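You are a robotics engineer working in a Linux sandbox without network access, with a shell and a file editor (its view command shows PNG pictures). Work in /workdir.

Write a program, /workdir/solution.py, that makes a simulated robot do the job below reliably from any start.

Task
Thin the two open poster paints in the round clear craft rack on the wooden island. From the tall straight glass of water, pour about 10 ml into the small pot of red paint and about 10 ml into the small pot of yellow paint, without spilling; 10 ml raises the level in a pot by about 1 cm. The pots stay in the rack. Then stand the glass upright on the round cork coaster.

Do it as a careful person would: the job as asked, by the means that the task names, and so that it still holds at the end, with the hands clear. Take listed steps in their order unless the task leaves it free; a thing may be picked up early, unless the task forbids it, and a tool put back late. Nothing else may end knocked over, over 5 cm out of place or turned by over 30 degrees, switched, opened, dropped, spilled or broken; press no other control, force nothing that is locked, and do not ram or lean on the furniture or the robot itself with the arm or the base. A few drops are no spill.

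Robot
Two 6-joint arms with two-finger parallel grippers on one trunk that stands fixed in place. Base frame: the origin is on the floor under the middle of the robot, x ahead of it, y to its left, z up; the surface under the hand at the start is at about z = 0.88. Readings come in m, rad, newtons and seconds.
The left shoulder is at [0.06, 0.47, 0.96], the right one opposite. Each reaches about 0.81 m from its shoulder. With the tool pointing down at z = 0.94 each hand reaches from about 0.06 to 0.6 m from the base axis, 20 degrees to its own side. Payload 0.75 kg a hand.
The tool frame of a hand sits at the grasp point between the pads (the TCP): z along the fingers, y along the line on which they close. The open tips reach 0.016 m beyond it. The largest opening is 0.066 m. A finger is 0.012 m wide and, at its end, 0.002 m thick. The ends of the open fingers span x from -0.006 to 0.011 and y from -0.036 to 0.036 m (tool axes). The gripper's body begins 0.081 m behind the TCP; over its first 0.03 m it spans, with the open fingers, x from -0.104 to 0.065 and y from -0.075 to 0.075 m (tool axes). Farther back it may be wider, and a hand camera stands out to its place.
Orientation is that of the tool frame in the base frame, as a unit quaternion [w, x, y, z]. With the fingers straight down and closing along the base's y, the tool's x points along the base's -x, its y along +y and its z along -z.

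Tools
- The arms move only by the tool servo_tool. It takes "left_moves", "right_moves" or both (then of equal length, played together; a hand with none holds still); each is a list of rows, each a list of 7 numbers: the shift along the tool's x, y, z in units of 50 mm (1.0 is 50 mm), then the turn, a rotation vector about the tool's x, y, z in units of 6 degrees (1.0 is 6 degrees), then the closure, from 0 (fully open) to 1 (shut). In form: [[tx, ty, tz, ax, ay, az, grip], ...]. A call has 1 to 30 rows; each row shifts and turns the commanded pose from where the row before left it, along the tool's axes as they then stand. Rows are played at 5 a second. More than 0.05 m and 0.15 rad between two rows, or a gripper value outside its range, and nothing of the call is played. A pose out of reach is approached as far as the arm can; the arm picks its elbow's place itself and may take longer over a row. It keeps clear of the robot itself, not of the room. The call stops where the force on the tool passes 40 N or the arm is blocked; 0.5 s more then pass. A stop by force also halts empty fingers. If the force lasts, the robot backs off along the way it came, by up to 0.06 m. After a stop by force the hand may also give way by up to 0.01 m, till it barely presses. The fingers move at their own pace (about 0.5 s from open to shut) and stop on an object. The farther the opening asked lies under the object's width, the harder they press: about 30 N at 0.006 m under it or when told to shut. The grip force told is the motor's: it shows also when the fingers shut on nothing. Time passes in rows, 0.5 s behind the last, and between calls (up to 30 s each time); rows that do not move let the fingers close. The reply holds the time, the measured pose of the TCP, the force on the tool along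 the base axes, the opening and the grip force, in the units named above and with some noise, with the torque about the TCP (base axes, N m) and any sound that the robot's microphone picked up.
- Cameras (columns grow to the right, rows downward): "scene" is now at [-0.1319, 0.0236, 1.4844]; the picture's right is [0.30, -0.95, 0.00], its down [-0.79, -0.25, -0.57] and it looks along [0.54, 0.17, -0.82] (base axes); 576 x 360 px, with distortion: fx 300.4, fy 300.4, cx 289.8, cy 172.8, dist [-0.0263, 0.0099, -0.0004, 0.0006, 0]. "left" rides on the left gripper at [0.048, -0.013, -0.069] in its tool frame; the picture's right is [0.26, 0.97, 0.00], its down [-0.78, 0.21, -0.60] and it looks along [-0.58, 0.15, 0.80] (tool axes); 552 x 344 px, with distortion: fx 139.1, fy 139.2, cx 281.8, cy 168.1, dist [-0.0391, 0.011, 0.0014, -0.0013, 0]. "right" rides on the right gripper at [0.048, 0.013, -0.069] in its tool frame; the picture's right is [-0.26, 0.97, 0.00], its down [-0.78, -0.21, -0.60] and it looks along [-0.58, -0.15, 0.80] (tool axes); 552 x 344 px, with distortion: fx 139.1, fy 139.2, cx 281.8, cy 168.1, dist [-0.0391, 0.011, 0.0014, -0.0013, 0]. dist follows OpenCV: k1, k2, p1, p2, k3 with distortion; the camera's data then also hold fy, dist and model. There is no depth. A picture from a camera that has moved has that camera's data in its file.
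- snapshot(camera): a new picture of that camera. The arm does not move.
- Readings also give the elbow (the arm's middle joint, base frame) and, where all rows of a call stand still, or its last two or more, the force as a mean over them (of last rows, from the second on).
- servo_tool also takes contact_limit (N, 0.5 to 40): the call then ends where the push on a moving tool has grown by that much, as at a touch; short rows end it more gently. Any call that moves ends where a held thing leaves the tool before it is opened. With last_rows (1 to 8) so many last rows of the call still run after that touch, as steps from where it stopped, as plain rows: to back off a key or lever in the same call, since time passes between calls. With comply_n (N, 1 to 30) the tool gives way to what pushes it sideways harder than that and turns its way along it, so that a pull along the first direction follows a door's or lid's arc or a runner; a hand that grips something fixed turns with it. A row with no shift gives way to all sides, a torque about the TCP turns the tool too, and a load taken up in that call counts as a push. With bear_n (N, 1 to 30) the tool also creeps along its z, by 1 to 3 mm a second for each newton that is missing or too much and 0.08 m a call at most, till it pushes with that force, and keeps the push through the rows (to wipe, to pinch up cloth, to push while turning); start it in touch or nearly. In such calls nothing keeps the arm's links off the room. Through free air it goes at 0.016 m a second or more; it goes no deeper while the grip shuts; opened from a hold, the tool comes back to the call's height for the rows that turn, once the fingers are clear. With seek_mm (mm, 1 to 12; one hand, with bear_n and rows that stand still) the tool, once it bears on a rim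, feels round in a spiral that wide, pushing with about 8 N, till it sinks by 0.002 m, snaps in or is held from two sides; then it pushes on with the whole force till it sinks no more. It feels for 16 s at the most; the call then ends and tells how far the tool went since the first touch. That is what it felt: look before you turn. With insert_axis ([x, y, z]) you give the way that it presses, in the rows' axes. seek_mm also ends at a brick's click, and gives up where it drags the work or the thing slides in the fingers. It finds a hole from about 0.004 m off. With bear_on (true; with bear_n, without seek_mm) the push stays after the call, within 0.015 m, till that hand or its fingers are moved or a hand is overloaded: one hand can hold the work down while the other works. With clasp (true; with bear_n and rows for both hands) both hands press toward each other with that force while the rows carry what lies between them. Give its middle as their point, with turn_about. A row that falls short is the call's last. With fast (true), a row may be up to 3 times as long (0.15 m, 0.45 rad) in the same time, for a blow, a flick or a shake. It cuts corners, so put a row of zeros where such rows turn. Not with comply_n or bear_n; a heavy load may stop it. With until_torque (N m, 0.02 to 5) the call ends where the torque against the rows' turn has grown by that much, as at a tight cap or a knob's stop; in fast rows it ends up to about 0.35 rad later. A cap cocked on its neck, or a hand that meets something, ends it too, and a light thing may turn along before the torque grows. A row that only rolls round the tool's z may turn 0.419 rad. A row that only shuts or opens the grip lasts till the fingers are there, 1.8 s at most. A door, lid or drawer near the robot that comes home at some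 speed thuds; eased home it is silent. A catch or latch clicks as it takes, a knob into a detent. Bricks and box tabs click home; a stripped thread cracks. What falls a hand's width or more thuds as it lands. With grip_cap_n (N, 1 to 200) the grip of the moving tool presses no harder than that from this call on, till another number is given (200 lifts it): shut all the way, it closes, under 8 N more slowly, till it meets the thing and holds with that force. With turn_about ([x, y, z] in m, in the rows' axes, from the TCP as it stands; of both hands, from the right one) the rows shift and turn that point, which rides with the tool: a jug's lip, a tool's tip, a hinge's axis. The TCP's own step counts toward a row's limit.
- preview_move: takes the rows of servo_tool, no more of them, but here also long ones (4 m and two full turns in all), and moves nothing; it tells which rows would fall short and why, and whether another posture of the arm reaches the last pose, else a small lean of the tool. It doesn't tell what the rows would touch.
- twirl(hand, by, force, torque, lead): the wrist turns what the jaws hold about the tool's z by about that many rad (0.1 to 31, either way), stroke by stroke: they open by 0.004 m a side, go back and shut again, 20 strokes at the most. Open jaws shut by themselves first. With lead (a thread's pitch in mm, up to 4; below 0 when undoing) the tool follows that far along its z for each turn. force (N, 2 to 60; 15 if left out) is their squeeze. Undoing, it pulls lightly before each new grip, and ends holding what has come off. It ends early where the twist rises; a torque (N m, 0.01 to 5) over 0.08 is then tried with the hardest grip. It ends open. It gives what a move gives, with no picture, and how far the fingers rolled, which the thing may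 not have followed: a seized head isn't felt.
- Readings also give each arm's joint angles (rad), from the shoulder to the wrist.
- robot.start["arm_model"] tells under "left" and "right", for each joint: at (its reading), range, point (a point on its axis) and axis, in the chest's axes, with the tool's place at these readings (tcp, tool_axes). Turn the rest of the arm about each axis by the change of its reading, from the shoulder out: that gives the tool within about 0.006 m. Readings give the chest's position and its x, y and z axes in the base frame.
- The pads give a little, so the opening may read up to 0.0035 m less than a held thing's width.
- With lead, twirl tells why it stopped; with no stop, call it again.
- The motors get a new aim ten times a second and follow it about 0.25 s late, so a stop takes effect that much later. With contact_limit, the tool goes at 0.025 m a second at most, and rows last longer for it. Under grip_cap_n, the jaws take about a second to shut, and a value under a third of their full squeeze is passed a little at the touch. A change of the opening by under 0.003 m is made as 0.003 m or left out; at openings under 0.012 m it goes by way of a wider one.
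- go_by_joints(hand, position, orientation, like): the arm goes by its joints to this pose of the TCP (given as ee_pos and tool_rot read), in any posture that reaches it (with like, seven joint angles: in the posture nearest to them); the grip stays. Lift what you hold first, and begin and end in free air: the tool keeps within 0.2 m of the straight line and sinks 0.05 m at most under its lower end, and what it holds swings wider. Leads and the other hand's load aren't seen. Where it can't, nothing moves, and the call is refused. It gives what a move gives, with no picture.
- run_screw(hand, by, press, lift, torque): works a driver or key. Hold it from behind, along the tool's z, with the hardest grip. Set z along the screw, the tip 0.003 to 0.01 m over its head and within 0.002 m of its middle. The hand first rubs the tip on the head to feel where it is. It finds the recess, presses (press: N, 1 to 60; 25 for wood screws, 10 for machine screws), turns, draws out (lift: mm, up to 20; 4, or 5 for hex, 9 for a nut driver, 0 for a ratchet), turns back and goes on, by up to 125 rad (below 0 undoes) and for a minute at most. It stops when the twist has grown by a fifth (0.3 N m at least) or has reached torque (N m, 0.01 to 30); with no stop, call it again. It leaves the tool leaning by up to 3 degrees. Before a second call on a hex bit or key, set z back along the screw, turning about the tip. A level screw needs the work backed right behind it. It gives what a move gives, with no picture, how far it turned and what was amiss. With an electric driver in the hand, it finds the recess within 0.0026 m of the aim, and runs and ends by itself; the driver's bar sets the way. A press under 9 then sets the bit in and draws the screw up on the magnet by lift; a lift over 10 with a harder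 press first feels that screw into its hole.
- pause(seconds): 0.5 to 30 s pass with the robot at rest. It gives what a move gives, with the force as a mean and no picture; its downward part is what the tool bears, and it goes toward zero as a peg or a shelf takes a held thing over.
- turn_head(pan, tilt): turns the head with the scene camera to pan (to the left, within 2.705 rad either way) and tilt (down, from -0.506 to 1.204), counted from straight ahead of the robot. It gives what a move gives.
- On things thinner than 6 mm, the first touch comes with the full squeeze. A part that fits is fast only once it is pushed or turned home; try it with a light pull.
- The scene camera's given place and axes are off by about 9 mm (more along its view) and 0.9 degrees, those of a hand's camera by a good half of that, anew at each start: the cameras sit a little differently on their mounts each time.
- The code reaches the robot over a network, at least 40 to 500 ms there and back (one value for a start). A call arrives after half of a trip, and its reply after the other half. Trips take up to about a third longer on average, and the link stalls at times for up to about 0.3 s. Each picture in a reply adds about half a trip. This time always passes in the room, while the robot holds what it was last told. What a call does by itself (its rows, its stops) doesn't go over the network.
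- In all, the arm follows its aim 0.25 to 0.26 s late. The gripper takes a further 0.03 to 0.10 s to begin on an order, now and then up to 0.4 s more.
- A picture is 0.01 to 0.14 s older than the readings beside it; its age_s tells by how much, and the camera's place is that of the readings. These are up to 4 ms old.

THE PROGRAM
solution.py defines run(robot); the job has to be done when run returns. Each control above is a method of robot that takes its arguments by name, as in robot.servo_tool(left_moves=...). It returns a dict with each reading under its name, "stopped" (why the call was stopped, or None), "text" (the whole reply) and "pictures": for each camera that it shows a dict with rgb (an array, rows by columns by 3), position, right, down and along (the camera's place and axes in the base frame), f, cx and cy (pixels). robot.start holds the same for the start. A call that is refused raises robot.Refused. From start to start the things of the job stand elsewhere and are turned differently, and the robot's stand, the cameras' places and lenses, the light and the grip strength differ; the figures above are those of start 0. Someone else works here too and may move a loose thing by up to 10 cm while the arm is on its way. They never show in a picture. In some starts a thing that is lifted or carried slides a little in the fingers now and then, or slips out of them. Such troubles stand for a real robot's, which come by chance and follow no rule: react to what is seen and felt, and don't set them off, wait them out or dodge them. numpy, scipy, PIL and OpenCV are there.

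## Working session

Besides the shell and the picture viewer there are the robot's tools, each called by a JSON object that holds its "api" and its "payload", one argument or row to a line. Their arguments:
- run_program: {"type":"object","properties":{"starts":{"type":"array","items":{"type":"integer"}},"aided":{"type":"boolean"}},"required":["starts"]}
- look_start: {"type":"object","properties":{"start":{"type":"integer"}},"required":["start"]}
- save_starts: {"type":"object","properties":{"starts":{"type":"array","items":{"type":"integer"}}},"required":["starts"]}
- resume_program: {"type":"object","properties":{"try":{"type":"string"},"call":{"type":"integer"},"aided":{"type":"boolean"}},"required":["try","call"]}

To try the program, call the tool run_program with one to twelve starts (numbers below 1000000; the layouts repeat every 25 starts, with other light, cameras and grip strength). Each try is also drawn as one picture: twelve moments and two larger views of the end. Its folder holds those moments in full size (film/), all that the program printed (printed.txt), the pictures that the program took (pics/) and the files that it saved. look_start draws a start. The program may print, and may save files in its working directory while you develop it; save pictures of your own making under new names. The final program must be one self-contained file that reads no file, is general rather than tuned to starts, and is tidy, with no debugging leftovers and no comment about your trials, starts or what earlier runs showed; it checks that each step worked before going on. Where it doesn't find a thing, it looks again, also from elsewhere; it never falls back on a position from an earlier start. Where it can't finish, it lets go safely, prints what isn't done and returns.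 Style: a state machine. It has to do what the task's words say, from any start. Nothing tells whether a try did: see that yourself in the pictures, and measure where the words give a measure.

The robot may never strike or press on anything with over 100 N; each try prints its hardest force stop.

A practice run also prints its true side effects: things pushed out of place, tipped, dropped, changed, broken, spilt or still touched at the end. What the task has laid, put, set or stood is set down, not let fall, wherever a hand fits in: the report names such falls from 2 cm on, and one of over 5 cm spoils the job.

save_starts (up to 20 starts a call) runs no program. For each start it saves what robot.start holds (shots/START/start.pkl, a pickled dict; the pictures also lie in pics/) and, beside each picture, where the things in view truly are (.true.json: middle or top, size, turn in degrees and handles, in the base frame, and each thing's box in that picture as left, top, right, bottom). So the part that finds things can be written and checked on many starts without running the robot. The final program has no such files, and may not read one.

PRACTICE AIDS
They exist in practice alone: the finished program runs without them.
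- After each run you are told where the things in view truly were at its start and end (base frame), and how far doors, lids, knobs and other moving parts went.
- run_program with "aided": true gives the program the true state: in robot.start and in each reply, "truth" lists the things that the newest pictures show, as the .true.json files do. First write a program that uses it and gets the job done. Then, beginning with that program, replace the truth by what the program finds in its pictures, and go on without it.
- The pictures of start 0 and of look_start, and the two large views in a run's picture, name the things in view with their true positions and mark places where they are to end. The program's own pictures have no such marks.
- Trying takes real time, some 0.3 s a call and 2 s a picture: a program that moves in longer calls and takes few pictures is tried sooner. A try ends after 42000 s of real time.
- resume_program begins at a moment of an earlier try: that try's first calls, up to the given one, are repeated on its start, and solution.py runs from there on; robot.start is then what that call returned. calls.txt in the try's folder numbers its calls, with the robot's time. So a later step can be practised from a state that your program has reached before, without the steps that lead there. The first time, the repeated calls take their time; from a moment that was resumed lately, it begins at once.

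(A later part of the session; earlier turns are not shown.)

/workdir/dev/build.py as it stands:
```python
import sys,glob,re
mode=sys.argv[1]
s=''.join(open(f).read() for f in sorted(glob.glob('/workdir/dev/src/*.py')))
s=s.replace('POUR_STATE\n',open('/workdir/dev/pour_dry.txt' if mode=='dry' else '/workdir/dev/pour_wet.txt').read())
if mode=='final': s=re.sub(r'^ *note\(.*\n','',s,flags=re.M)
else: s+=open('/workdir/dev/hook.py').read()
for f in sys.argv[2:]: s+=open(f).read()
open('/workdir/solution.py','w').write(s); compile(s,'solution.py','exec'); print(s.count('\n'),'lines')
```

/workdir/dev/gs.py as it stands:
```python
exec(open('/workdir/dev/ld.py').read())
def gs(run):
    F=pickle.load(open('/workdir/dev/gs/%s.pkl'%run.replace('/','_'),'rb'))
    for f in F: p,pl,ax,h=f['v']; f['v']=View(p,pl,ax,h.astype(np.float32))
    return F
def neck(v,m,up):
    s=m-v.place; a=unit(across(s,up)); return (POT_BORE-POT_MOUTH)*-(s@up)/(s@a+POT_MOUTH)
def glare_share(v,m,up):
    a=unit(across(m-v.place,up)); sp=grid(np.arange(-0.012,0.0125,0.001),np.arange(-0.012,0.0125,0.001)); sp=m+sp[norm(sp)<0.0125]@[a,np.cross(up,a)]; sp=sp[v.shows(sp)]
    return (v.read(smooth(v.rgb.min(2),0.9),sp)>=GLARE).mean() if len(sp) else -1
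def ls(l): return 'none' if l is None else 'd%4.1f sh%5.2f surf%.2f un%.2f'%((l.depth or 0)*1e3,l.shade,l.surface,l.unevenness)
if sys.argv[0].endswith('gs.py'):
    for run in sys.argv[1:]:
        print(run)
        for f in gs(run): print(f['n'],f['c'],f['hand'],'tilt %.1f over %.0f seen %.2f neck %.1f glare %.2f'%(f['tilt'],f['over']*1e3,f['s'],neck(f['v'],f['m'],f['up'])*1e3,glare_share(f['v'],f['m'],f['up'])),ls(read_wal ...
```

View /workdir/runs/058_start252/film.png

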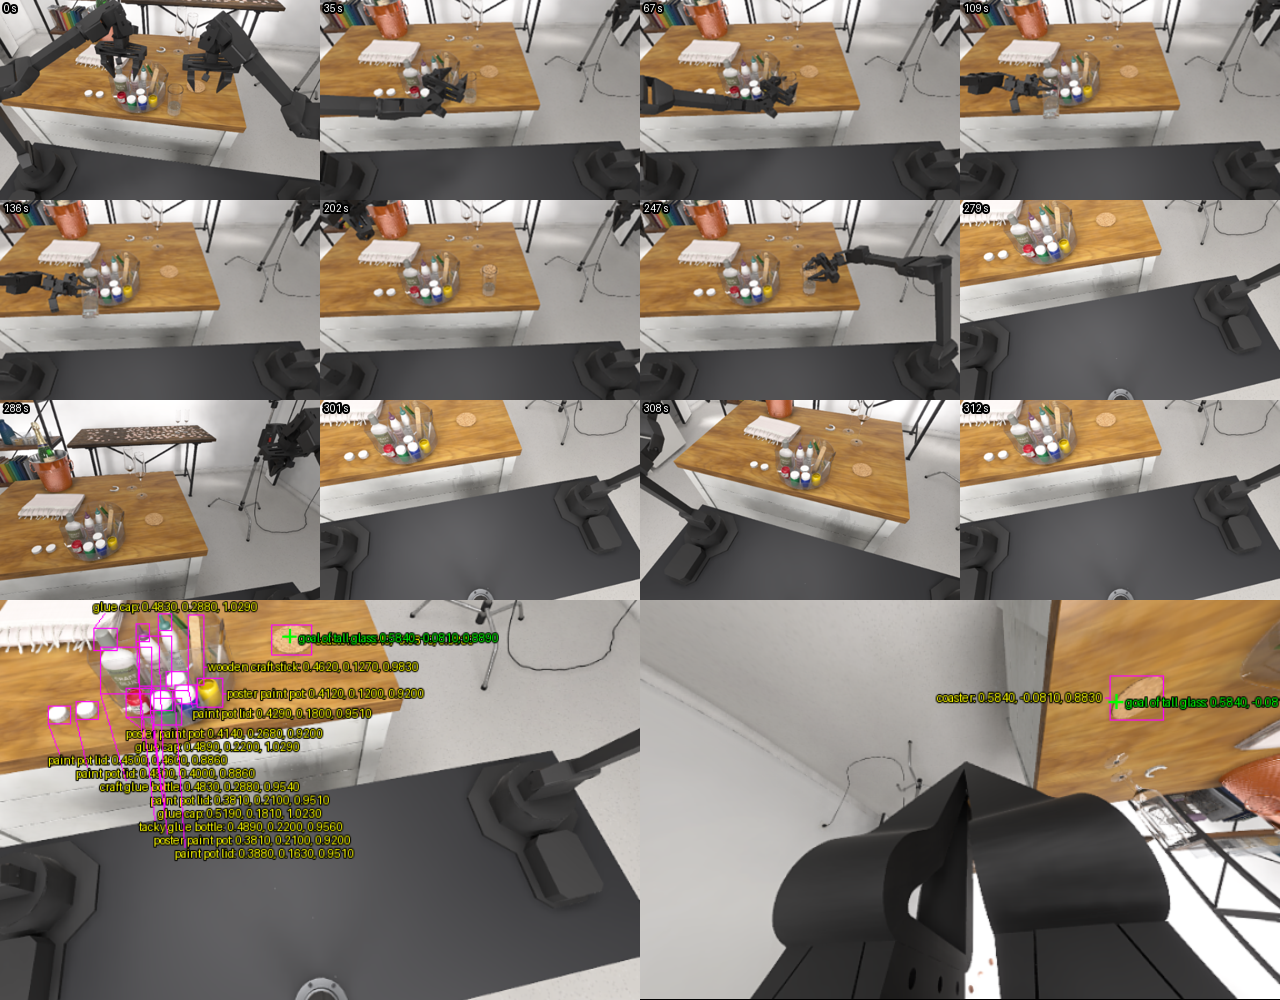

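View /workdir/dev/s.png

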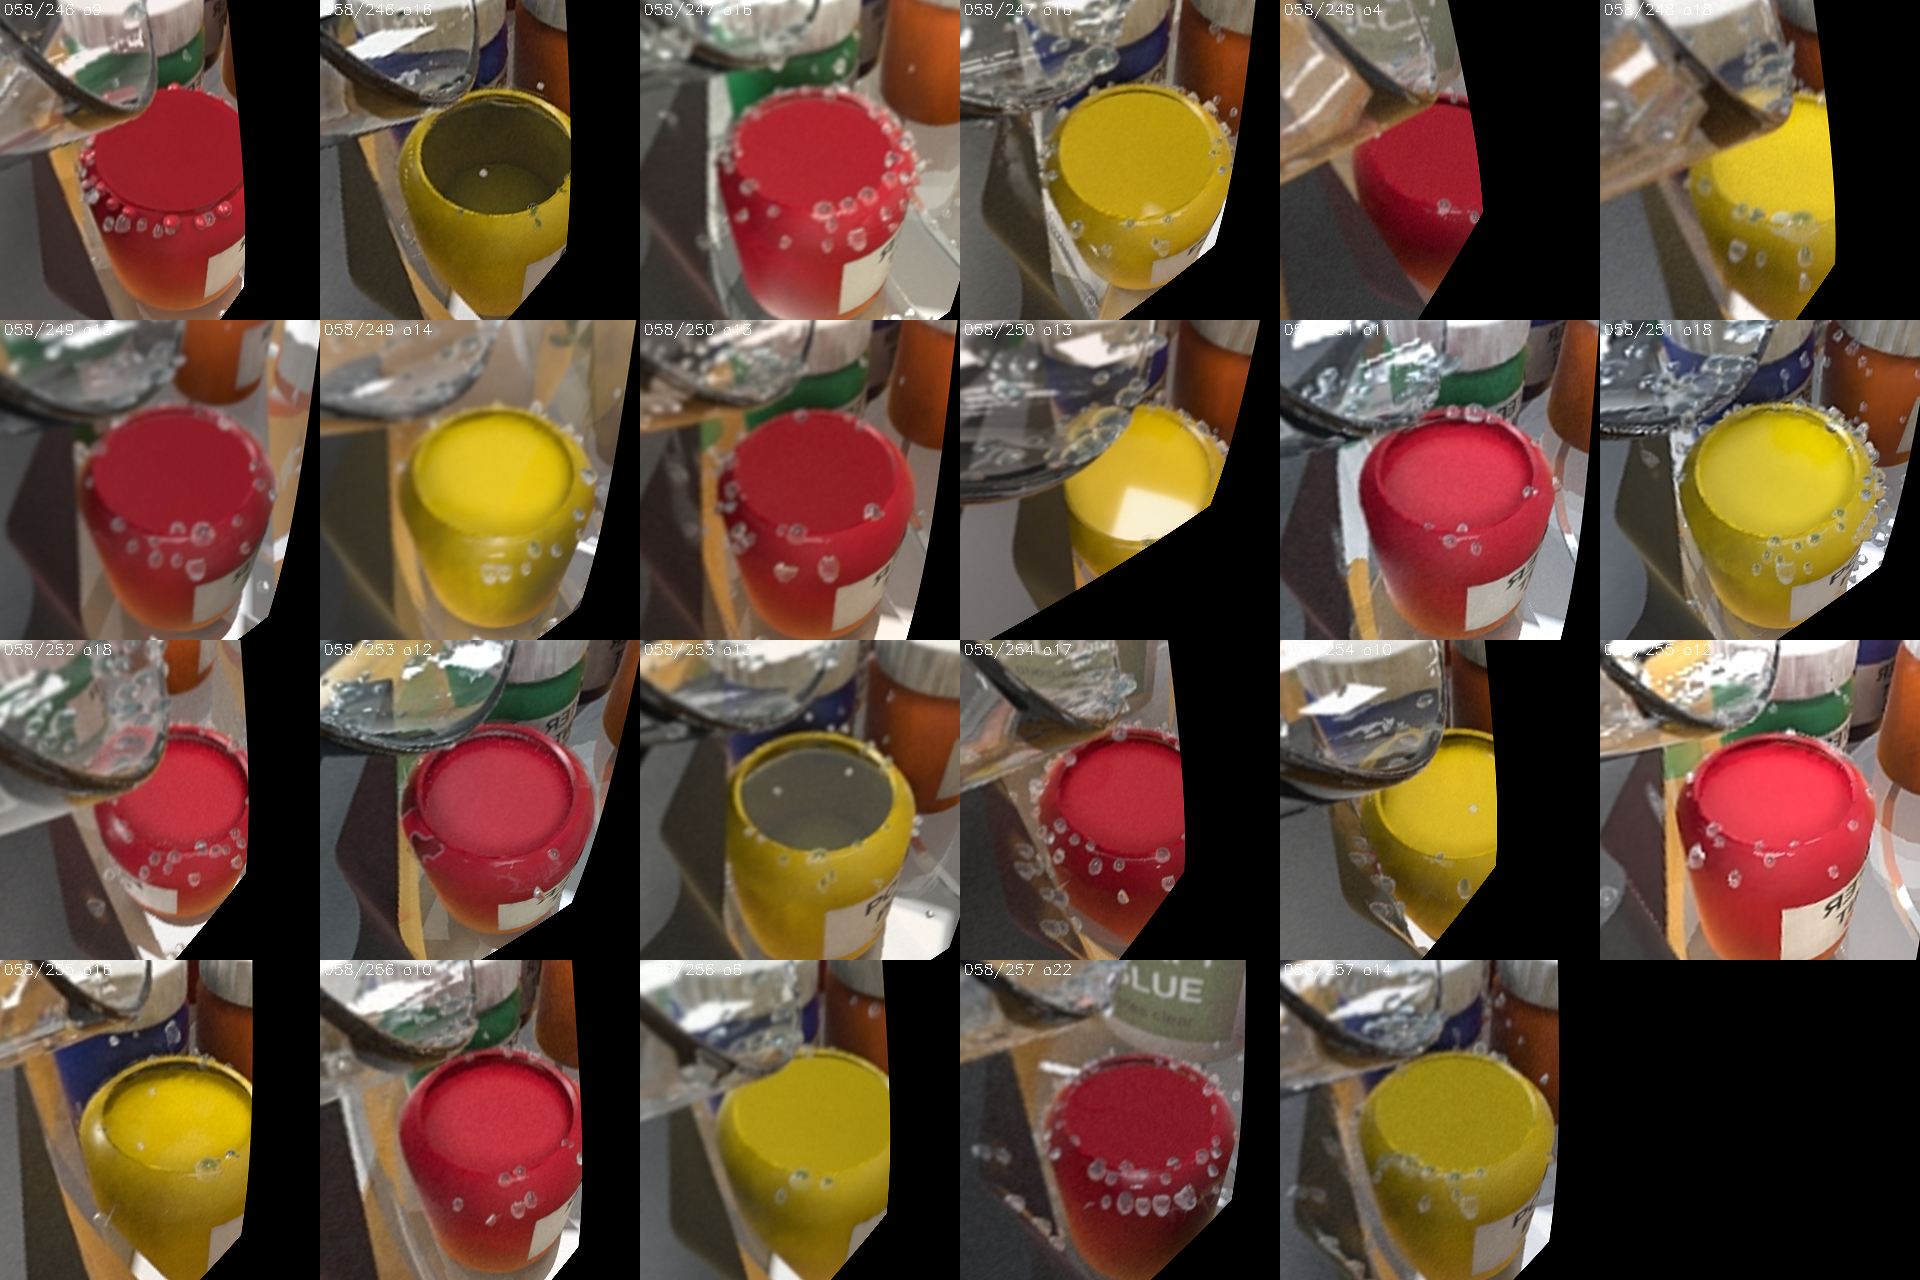

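```bash
cd /workdir/dev; sed -n 98,120p ../runs/058_start252/calls.txt | cut -c1-200; ls ../runs/058_start252/pics | tail -60 | head -30; cat lastd.py; cat gl3.py; cat mkres.py | head -60
```

```text
98 217.1 s servo_tool
99 217.3 s snapshot
100 221.6 s servo_tool
101 221.9 s snapshot
102 226.4 s servo_tool
103 226.7 s snapshot
104 229.9 s servo_tool
105 230.2 s snapshot
106 233.1 s servo_tool
107 233.4 s snapshot
108 237.6 s servo_tool
109 237.8 s snapshot
110 244.4 s servo_tool
111 244.7 s snapshot
112 246.9 s servo_tool
113 247.2 s snapshot
114 251.1 s servo_tool
115 251.4 s snapshot
116 257.2 s servo_tool
117 262.7 s servo_tool
118 268.3 s servo_tool
119 269.6 s turn_head
120 269.9 s snapshot
121_scene.json
121_scene.png
124_right.json
124_right.png
127_right.json
127_right.png
129_right.json
129_right.png
131_right.json
131_right.png
133_right.json
133_right.png
136_right.json
136_right.png
138_right.json
138_right.png
141_right.json
141_right.png
143_right.json
143_right.png
149_scene.json
149_scene.png
151_scene.json
151_scene.png
153_scene.json
153_scene.png
155_scene.json
155_scene.png
157_scene.json
157_scene.png
# last gauge frame of each pour beside its difference from the first
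import sys; a=sys.argv[1:]; sys.argv=['x']
exec(open('/workdir/dev/gl3.py').read())
ims=[]; S=320
for run in runs(*a):
    for c,G in gauge(run).items():
        f=G[-1]; v=f['v']; m,up=f['m'],f['up']; ahead=unit(m-v.place); side=unit(np.cross(ahead,up)); vu=np.cross(side,ahead)
        side=side*(1 if f['hand']=='right' else -1)
        g=grid(np.linspace(0.03,-0.035,S),np.linspace(-0.036,0.029,S)); P=m+g[:,:1]*vu+g[:,1:]*side
        uv=v.project(P).reshape(S,S,2).astype(np.float32)
        im=cv2.remap(np.ascontiguousarray(v.rgb[...,::-1]).astype(np.uint8),uv[...,0],uv[...,1],cv2.INTER_CUBIC)
        cv2.putText(im,'%s o%.0f'%(run,f['over']*1e3),(3,14),0,0.5,(255,255,255),1); ims.append(im)
tile(ims,6)
exec(open('/workdir/dev/gs.py').read())
import re,os
exec(open('truthml.py').read())
def runs(*pre): return [f[3:-4].replace('_','/') for p in pre for f in sorted(glob.glob('gs/%s*.pkl'%p))]
def gauge(run):
    F=gs(run); out={}
    for f in F:
        if f['tilt']>63.6 and f['over']<0.036: out.setdefault(f['c'],[]).append(f)
    return out
if sys.argv[0].endswith('gl3.py'):
  for run in runs(*sys.argv[1:]):
    txt=open('/workdir/runs/'+run.replace('/','_start')+'/printed.txt').read()
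    for c,G in gauge(run).items():
        g=re.search(c+r' paint has got about ([\d.]+)',txt); L=[read_wall(f['v'],f['m'],f['up']) for f in G]
        gl=[glare_share(f['v'],f['m'],f['up']) for f in G]
        print(run,c[0],g and g.group(1),'T',TRUE.get(run.replace('/','_start')),'neck %.1f gl %.2f/%.2f'%(neck(G[-1]['v'],G[-1]['m'],G[-1]['up'])*1e3,gl[0],max(gl)),' '.join('x' if l is None else '%.1f/%02d'%((l.depth or 0)*1e3,100*l.shade) for l in L[-6:]))
# mkres RUN NOTEINDEX body.py : builds solution.py that resumes the aimed state and runs body(job)
exec(open('/workdir/dev/lib.py').read())
import base64,subprocess
run,idx,body=sys.argv[1],int(sys.argv[2]),sys.argv[3]
L=load(run)[:idx]; last={}; calls=0
for k,e in enumerate(L):
    if e[0]=='note': last[e[1][0]]=e[1]
    elif e[0]=='view': view=e; pic=[x for x in L[:k] if x[0]=='snapshot'][-1][2]['pictures'][e[1]]
    elif e[0]!='start': calls+=1; rep=e[2] if e[0]!='snapshot' else rep
h=view[1]; p,R=forward(h,view[4])[:2]; pl=last['play']; pot=last['pot']; way=last['way']
S=dict(hand=h,mount=((view[2]-p)@R,view[3]@R),aim=pl[3]-pl[4]*1e-3,hold=tuple(holdof(last['hold'])),colour=pot[1],mouth=np.array(pot[2])*1e-3,up=unit(np.r_[np.array(pot[3])*DEG,1]),way=way[1:5],
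       rep={k:v for k,v in rep.items() if k not in('text','truth')},pic={k:(v if k!='rgb' else None) for k,v in pic.items()})
open('/workdir/dev/x_res.py','w').write('''
import base64
def run(robot):
    S = pickle.loads(base64.b64decode(%r)); r = _Proxy(robot); S["pic"]["rgb"] = np.zeros((344, 552, 3), np.uint8)
    r.start = dict(S["rep"], pictures={h: S["pic"] for h in SIDE})
    job = Job(r); arm = job.arm = job.arms[S["hand"]]
    arm.mount = View(S["pic"], *S["mount"]); arm.fingers = finger_mask(arm.mount); arm.calibrated = True; arm.grip = 1.0; arm.aim = S["aim"]
    job.hold, job.mouth, job.pot_up, job.to_thin = Hold(*S["hold"]), S["mouth"], S["up"], [S["colour"]]
    w = S["way"]; job.way = Pour(w[0] * DEG, w[1] * DEG, w[2], w[3], None, 0)
    note("hold", job.hold.rim * 1e3, job.hold.axis / DEG, 1.0); note("colour", S["colour"])
    try: body(job, arm)
    except Exception:
        note(traceback.format_exc()); print(traceback.format_exc()[-600:])
    pickle.dump([e if e[0] != "note" else ("note", [x if not isinstance(x, tuple) else tuple(x) for x in e[1]]) for e in _LOG], open("log.pkl", "wb"))
def peek(job):
    v = job.past_glass(job.arm.look()); m, ax, seen = fit_pot(v, job.to_thin[0], job.mouth, job.pot_up); job.mouth = m if seen > 0.25 else job.mouth
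    d = read_wall(v, job.mouth, job.pot_up); note("gauge", job.mouth * 1e3, job.pot_up[:2] / DEG, seen)
    note("cycle", job.to_thin[0], job.arm.time, d.depth * 1e3 if d else -1.0, d.limit * 1e3 if d else -1.0, 0.0, job.arm.time, 0.0, tilt_of(job.hold, job.arm.axes, job.pot_up) / DEG, job.lip_miss(job.mouth) * 1e3)
def tilt_rows(job, tilts):
    """plays one row for each tilt in degrees, counted from the measured tilt with the present lag"""
    arm = job.arm
    arm.play(np.array([arm.aim + [0, 0, 0, 0, 0, SIDE[arm.hand] * roll_for(job.hold, arm.axes, t * DEG, job.pot_up)] for t in tilts]))
'''%base64.b64encode(pickle.dumps(S)).decode())
subprocess.run(['python','/workdir/dev/build.py','wet','/workdir/dev/x_res.py',body]); print('resume at call',calls)
```

```bash
cd /workdir/dev; cat truthml.py; cat gcv.py; ls -t ../runs | head -40; ls -t *.py | head -20; python gcv.py 240 8 240 058/246:r 058/246:y 058/253:y 058/254:r 058/248:r; cp s.png s1.png; python - <<'E'
import cv2,numpy as np
ims=[cv2.imread('/workdir/runs/058_start252/pics/%d_right.png'%i) for i in (136,138,141,143)]
cv2.imwrite('/workdir/dev/s2.png',cv2.resize(np.vstack([np.hstack(ims[:2]),np.hstack(ims[2:])]),None,fx=1.5,fy=1.5))
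E
```

```text
FULL={141:87,142:108,143:106,144:116,145:95,146:113,147:108,149:99,152:97,155:106,156:91,181:104}
REST={'030_start141':77,'030_start142':97,'030_start143':97,'030_start144':107,'030_start145':88,'030_start146':104,'030_start147':98,'030_start149':90,'030_start152':91,'030_start156':83,'030_start181':96}
REST.update({'031_start%d'%k:v for k,v in {141:73,142:94,143:92,144:102,146:99,147:96,149:85,152:86,155:95,156:79,181:90}.items()})
REST.update({'032_start%d'%k:v for k,v in {141:76,142:97,143:98,144:104,145:85,146:104,147:96,149:90,152:86,155:100,156:84,181:96}.items()})
TRUE={r:FULL[int(r[9:])]-v for r,v in REST.items()}

REST.update({'033_start%d'%k:v for k,v in {141:76,142:97,143:97,144:104,145:83,146:105,147:100,149:91,152:84,155:96,156:79,181:97}.items()})
TRUE={r:FULL[int(r[9:])]-v for r,v in REST.items()}
# cached gauge frames, zoomed about the pot
import sys; a=sys.argv[1:]; sys.argv=['x']
exec(open('/workdir/dev/gs.py').read())
S=int(a[0]); cols=int(a[1]); span=int(a[2]); ims=[]
for spec in a[3:]:
    r,c,*ns=spec.split(':'); c={'r':'red','y':'yellow'}[c]
    for f in gs(r):
        if f['c']!=c or (ns and str(f['n']) not in ns[0].split(',')): continue
        v=f['v']; ce=v.project(f['m'][None])[0]
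        up=v.axes@UP; ang=np.degrees(np.arctan2(up[0],-up[1])); M=cv2.getRotationMatrix2D(tuple(ce),ang,S/span); M[:,2]+=np.array([S/2,S*0.45])-ce
        im=cv2.warpAffine(np.ascontiguousarray(v.rgb[...,::-1]).astype(np.uint8),M,(S,S),flags=cv2.INTER_CUBIC); cv2.putText(im,'%s %d o%.0f'%(r[4:],f['n'],f['over']*1e3),(3,14),0,0.5,(255,255,255),1); ims.append(im)
tile(ims,cols); print(len(ims))
058_start246
058_start253
058_start250
058_start249
058_start248
058_start254
058_start247
058_start256
058_start255
058_start251
058_start257
058_start252
057_start238
056_start238
055_start238
054_start238
053_start238
052_start238
051_start238
050_start238
049_start238
048_start238
047_start238
046_start238
045_start238
041_start236
043_start236
042_start236
044_start236
040_start238
040_start244
040_start241
040_start243
040_start242
040_start245
040_start236
040_start240
040_start237
040_start239
040_start227
solution_058.py
mz2.py
mz.py
wallv3.py
wallv2.py
x_side.py
x_touch.py
wallv.py
hl2.py
hl.py
lastd.py
drops.py
stv.py
x_stream.py
dry.py
gcv.py
solution_040.py
e16d.py
q7.py
q6.py
80
```

View /workdir/dev/s1.png

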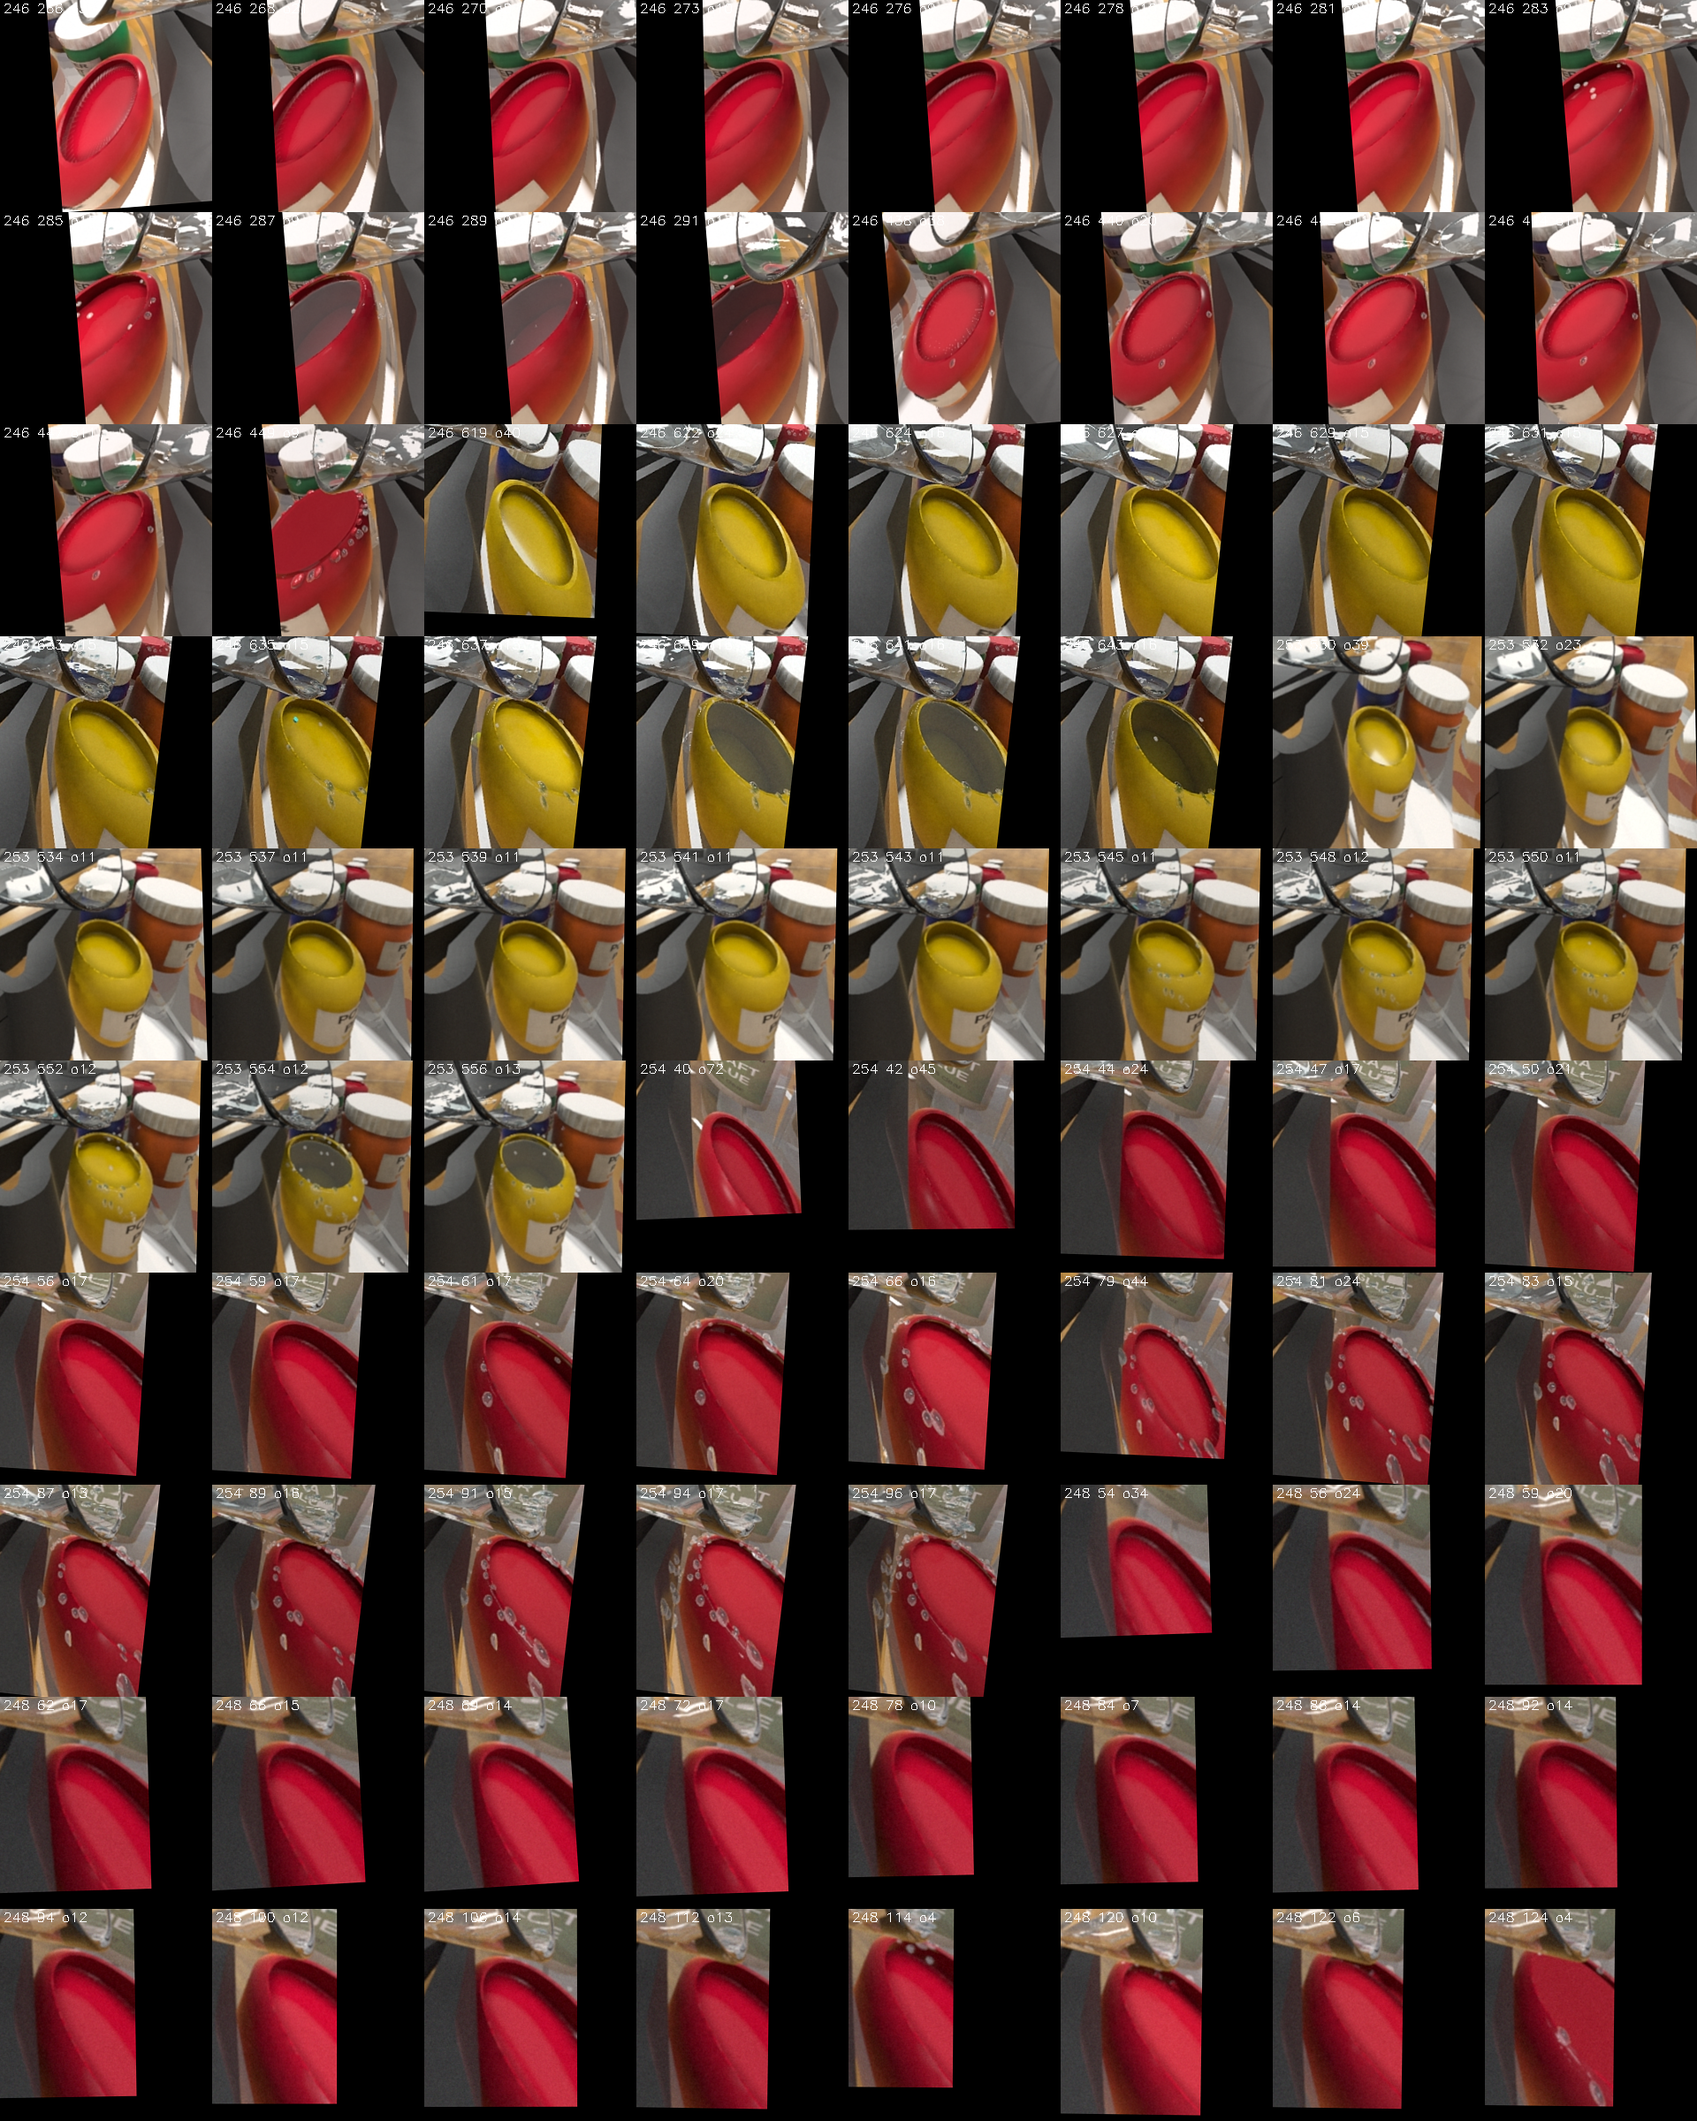

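View /workdir/dev/s2.png

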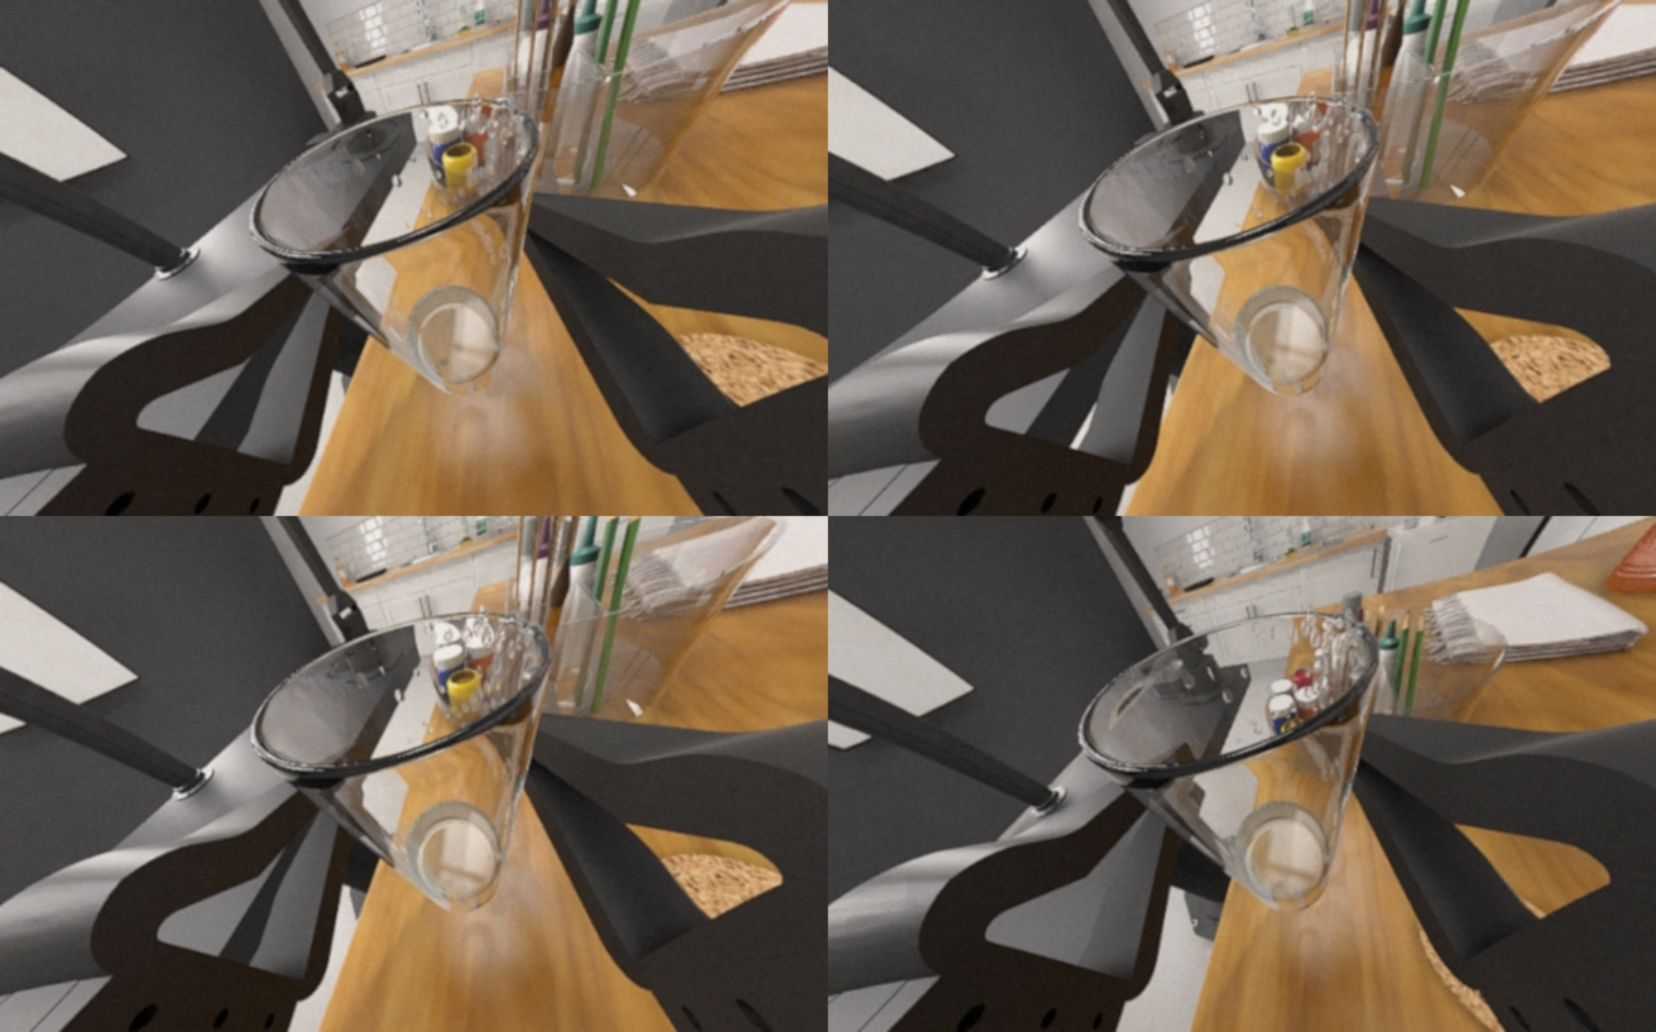

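```bash
cd /workdir/dev; ls ../runs/045_start238 ../runs/046_start238 ../runs/058_start257; grep -l "tip\|dump\|empt" x_*.py e16*.py dump.py mkexp.py 2>/dev/null; cat dump.py | head -50; cat gset.py; cat gs.py; cat ../runs/058_start257/calls.txt | awk '{printf "%s:%s:%s ", $1,$2,substr($4,1,2)}'
```

```text
../runs/045_start238:
calls.txt
film.png
printed.txt
solution.py

../runs/046_start238:
calls.txt
film.png
printed.txt
solution.py

../runs/058_start257:
calls.txt
film
film.png
pics
printed.txt
solution.py
x_res.py
dump.py
mkexp.py


# ---- practice experiment: dose the pots in _POTS, then tip the rest out so that the spill report measures it
_init = Job.__init__
def _init2(self, robot):
    _init(self, robot); self.to_thin = list(_POTS)
Job.__init__ = _init2
_choose = Job.choose
def _choose2(self):
    state = _choose(self)
    return self.dump if self.hold is not None and not self.to_thin else state
Job.choose = _choose2
def _dump(self):
    arm = self.arm
    self.hold_aside()
    way = roll_for(self.hold, arm.aimed_axes(), 135 * DEG)
    if abs(arm.aim[5] + SIDE[arm.hand] * way) > 2.95:
        way = way - np.sign(way) * 270 * DEG
    arm.roll(np.linspace(0, way, 31)[1:] * 0.5)
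    arm.roll(np.linspace(0, way, 31)[1:] * 0.5)
    self.robot.pause(seconds=4)
    print("tilt", round(tilt_of(self.hold, arm.axes) / DEG))
Job.dump = _dump
# gauge frames of final-build tries, from the pictures alone
exec(open('/workdir/dev/rp.py').read())
import os
def one(run):
    f='/workdir/dev/gs/%s.pkl'%run.replace('/','_')
    if os.path.exists(f): return run,'have'
    r=Rec(run); hold=USUAL_HOLD; out=[]; m=None; prev=None
    for fn in r.files:
        n=int(fn.split('/')[-1].split('_')[0])
        if n==0: continue
        p,T,nv=r.nominal(fn)
        if not 45*DEG<tilt_of(USUAL_HOLD,T)<85*DEG or p[2]>TABLE+0.15: m=None; hold=USUAL_HOLD; continue
        v,hd,sc,p,T=r.get(n,hold)
        if sc<0.3: continue
        hold=hd; axes=tilted(hold,T,POUR_TILT); axis=axes@hold.axis
        lip=p+axes@hold.rim-GLASS_RADIUS*unit(across(UP,axis))
        if m is None or s<0.25:
            g=at_height(lip+LIP_BACK*unit(across(axis,UP)),POT_TOP); best=None
            for c in('red','yellow'):
                mm,ax,s=fit_pot(v,c,g,UP,0.025)
                if best is None or s>best[2]: best=(mm,ax,s,c)
            m,up,s,c=best; k=0
        m,ax,s=fit_pot(v,c,m,up,0.008 if k<3 else 0); k+=1
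        if k<5: up=unit(up+0.5*(ax-up)); m,ax,s=fit_pot(v,c,m,up)
        v.hidden=v.hidden.astype(np.uint8)
        out.append(dict(n=n,c=c,v=(v.picture,v.place,v.axes,v.hidden),m=m,up=up,s=s,tilt=tilt_of(hold,T,up)/DEG,over=(lip-m)@up,hand=fn.split('_')[-1][:-4]))
    pickle.dump(out,open(f,'wb')); return run,len(out)
if __name__=='__main__':
    os.makedirs('gs',exist_ok=True)
    from multiprocessing import Pool
    runs=[d.split('/')[-1].replace('_start','/') for p in sys.argv[1:] for d in sorted(glob.glob('/workdir/runs/%s*'%p))]
    for r in Pool(2).imap(one,runs): print(r,flush=True)
exec(open('/workdir/dev/ld.py').read())
def gs(run):
    F=pickle.load(open('/workdir/dev/gs/%s.pkl'%run.replace('/','_'),'rb'))
    for f in F: p,pl,ax,h=f['v']; f['v']=View(p,pl,ax,h.astype(np.float32))
    return F
def neck(v,m,up):
    s=m-v.place; a=unit(across(s,up)); return (POT_BORE-POT_MOUTH)*-(s@up)/(s@a+POT_MOUTH)
def glare_share(v,m,up):
    a=unit(across(m-v.place,up)); sp=grid(np.arange(-0.012,0.0125,0.001),np.arange(-0.012,0.0125,0.001)); sp=m+sp[norm(sp)<0.0125]@[a,np.cross(up,a)]; sp=sp[v.shows(sp)]
    return (v.read(smooth(v.rgb.min(2),0.9),sp)>=GLARE).mean() if len(sp) else -1
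def ls(l): return 'none' if l is None else 'd%4.1f sh%5.2f surf%.2f un%.2f'%((l.depth or 0)*1e3,l.shade,l.surface,l.unevenness)
if sys.argv[0].endswith('gs.py'):
    for run in sys.argv[1:]:
        print(run)
        for f in gs(run): print(f['n'],f['c'],f['hand'],'tilt %.1f over %.0f seen %.2f neck %.1f glare %.2f'%(f['tilt'],f['over']*1e3,f['s'],neck(f['v'],f['m'],f['up'])*1e3,glare_share(f['v'],f['m'],f['up'])),ls(read_wall(f['v'],f['m'],f['up'])))
1:3.8:se 2:5.6:se 3:6.8:tu 4:6.9:sn 5:19.6:se 6:25.0:se 7:25.1:sn 8:31.4:se 9:31.5:sn 10:35.9:se 11:36.0:sn 12:39.0:se 13:39.1:sn 14:41.5:se 15:41.6:sn 16:45.1:se 17:45.2:sn 18:50.7:se 19:50.8:sn 20:52.7:se 21:52.8:sn 22:56.8:se 23:56.9:sn 24:62.3:se 25:67.1:se 26:72.3:se 27:72.4:sn 28:78.1:se 29:78.2:sn 30:80.9:se 31:81.0:sn 32:82.9:se 33:83.0:sn 34:84.9:se 35:86.1:se 36:86.2:sn 37:88.2:se 38:89.4:se 39:89.5:sn 40:91.3:se 41:92.7:se 42:92.8:sn 43:94.2:se 44:95.4:se 45:95.5:sn 46:97.5:se 47:97.6:sn 48:100.1:se 49:100.2:sn 50:102.8:se 51:102.9:sn 52:105.8:se 53:105.9:sn 54:109.2:se 55:109.3:sn 56:112.6:se 57:112.7:sn 58:116.0:se 59:116.1:sn 60:117.9:se 61:119.8:se 62:122.4:se 63:130.0:se 64:133.4:se 65:133.5:sn 66:138.0:se 67:138.1:sn 68:141.1:se 69:141.2:sn 70:143.1:se 71:143.2:sn 72:145.2:se 73:146.4:se 74:146.5:sn 75:147.9:se 76:149.1:se 77:149.2:sn 78:151.3:se 79:151.4:sn 80:153.9:se 81:153.9:sn 82:156.6:se 83:156.7:sn 84:159.7:se 85:159.8:sn 86:163.1:se 87:163.2:sn 88:166.4:se 89:166.5:sn 90:169.8:se 91:169.9:sn 92:173.2:se 93:173.3:sn 94:175.2:se 95:177.0:se 96:179.8:se 97:186.2:se 98:191.4:se 99:191.4:sn 100:194.6:se 101:194.7:sn 102:195.2:sn 103:197.0:se 104:198.4:se 105:199.7:se 106:200.9:se 107:201.7:se 108:201.8:sn 109:203.8:se 110:203.9:sn 111:205.5:se 112:205.6:sn 113:207.2:se 114:207.3:sn 115:209.0:se 116:209.1:sn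 117:210.6:se 118:210.7:sn 119:214.4:se 120:214.5:sn 121:217.0:se 122:219.5:se 123:225.2:se 124:230.9:se 
```

```bash
cd /workdir/dev; for r in 041_start236 042_start236 043_start236 044_start236 045_start238 046_start238 047_start238; do wc -l ../runs/$r/solution.py; head -c 200 ../runs/$r/printed.txt; done; cat ../runs/045_start238/solution.py | tail -40; ls ../runs/058_start257/pics | grep png | tr '\n' ' '; cat ../runs/058_start257/pics/$(ls ../runs/058_start257/pics | grep json | tail -5 | head -1) | head -c 700
```

```text
2 ../runs/041_start236/solution.py
2 ../runs/042_start236/solution.py
2 ../runs/043_start236/solution.py
2 ../runs/044_start236/solution.py
2 ../runs/045_start238/solution.py
2 ../runs/046_start238/solution.py
2 ../runs/047_start238/solution.py
def run(robot):
    robot.pause(seconds=1)
000_left.png 000_right.png 000_scene.png 005_scene.png 010_right.png 013_right.png 015_right.png 018_right.png 020_right.png 023_right.png 026_right.png 028_right.png 031_right.png 037_right.png 040_right.png 042_right.png 044_right.png 048_right.png 051_right.png 055_right.png 058_right.png 061_right.png 063_right.png 066_right.png 068_right.png 071_right.png 073_right.png 076_right.png 084_right.png 087_right.png 089_right.png 091_right.png 095_right.png 098_right.png 100_right.png 102_right.png 105_right.png 107_right.png 109_right.png 112_right.png 114_right.png 116_right.png 124_right.png 126_right.png 127_right.png 134_right.png 136_right.png 138_right.png 140_right.png 143_right.png 145_right.png 147_right.png {"position": [0.5833, -0.3365, 1.0653], "right": [0.7578, -0.5708, -0.3162], "down": [-0.5993, -0.4173, -0.683], "along": [0.2579, 0.7072, -0.6583], "f": 139.1, "cx": 281.8, "cy": 168.1, "fy": 139.2, "dist": [-0.0391, 0.011, 0.0014, -0.0013, 0], "model":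 "radial", "age_s": 0.108}
```

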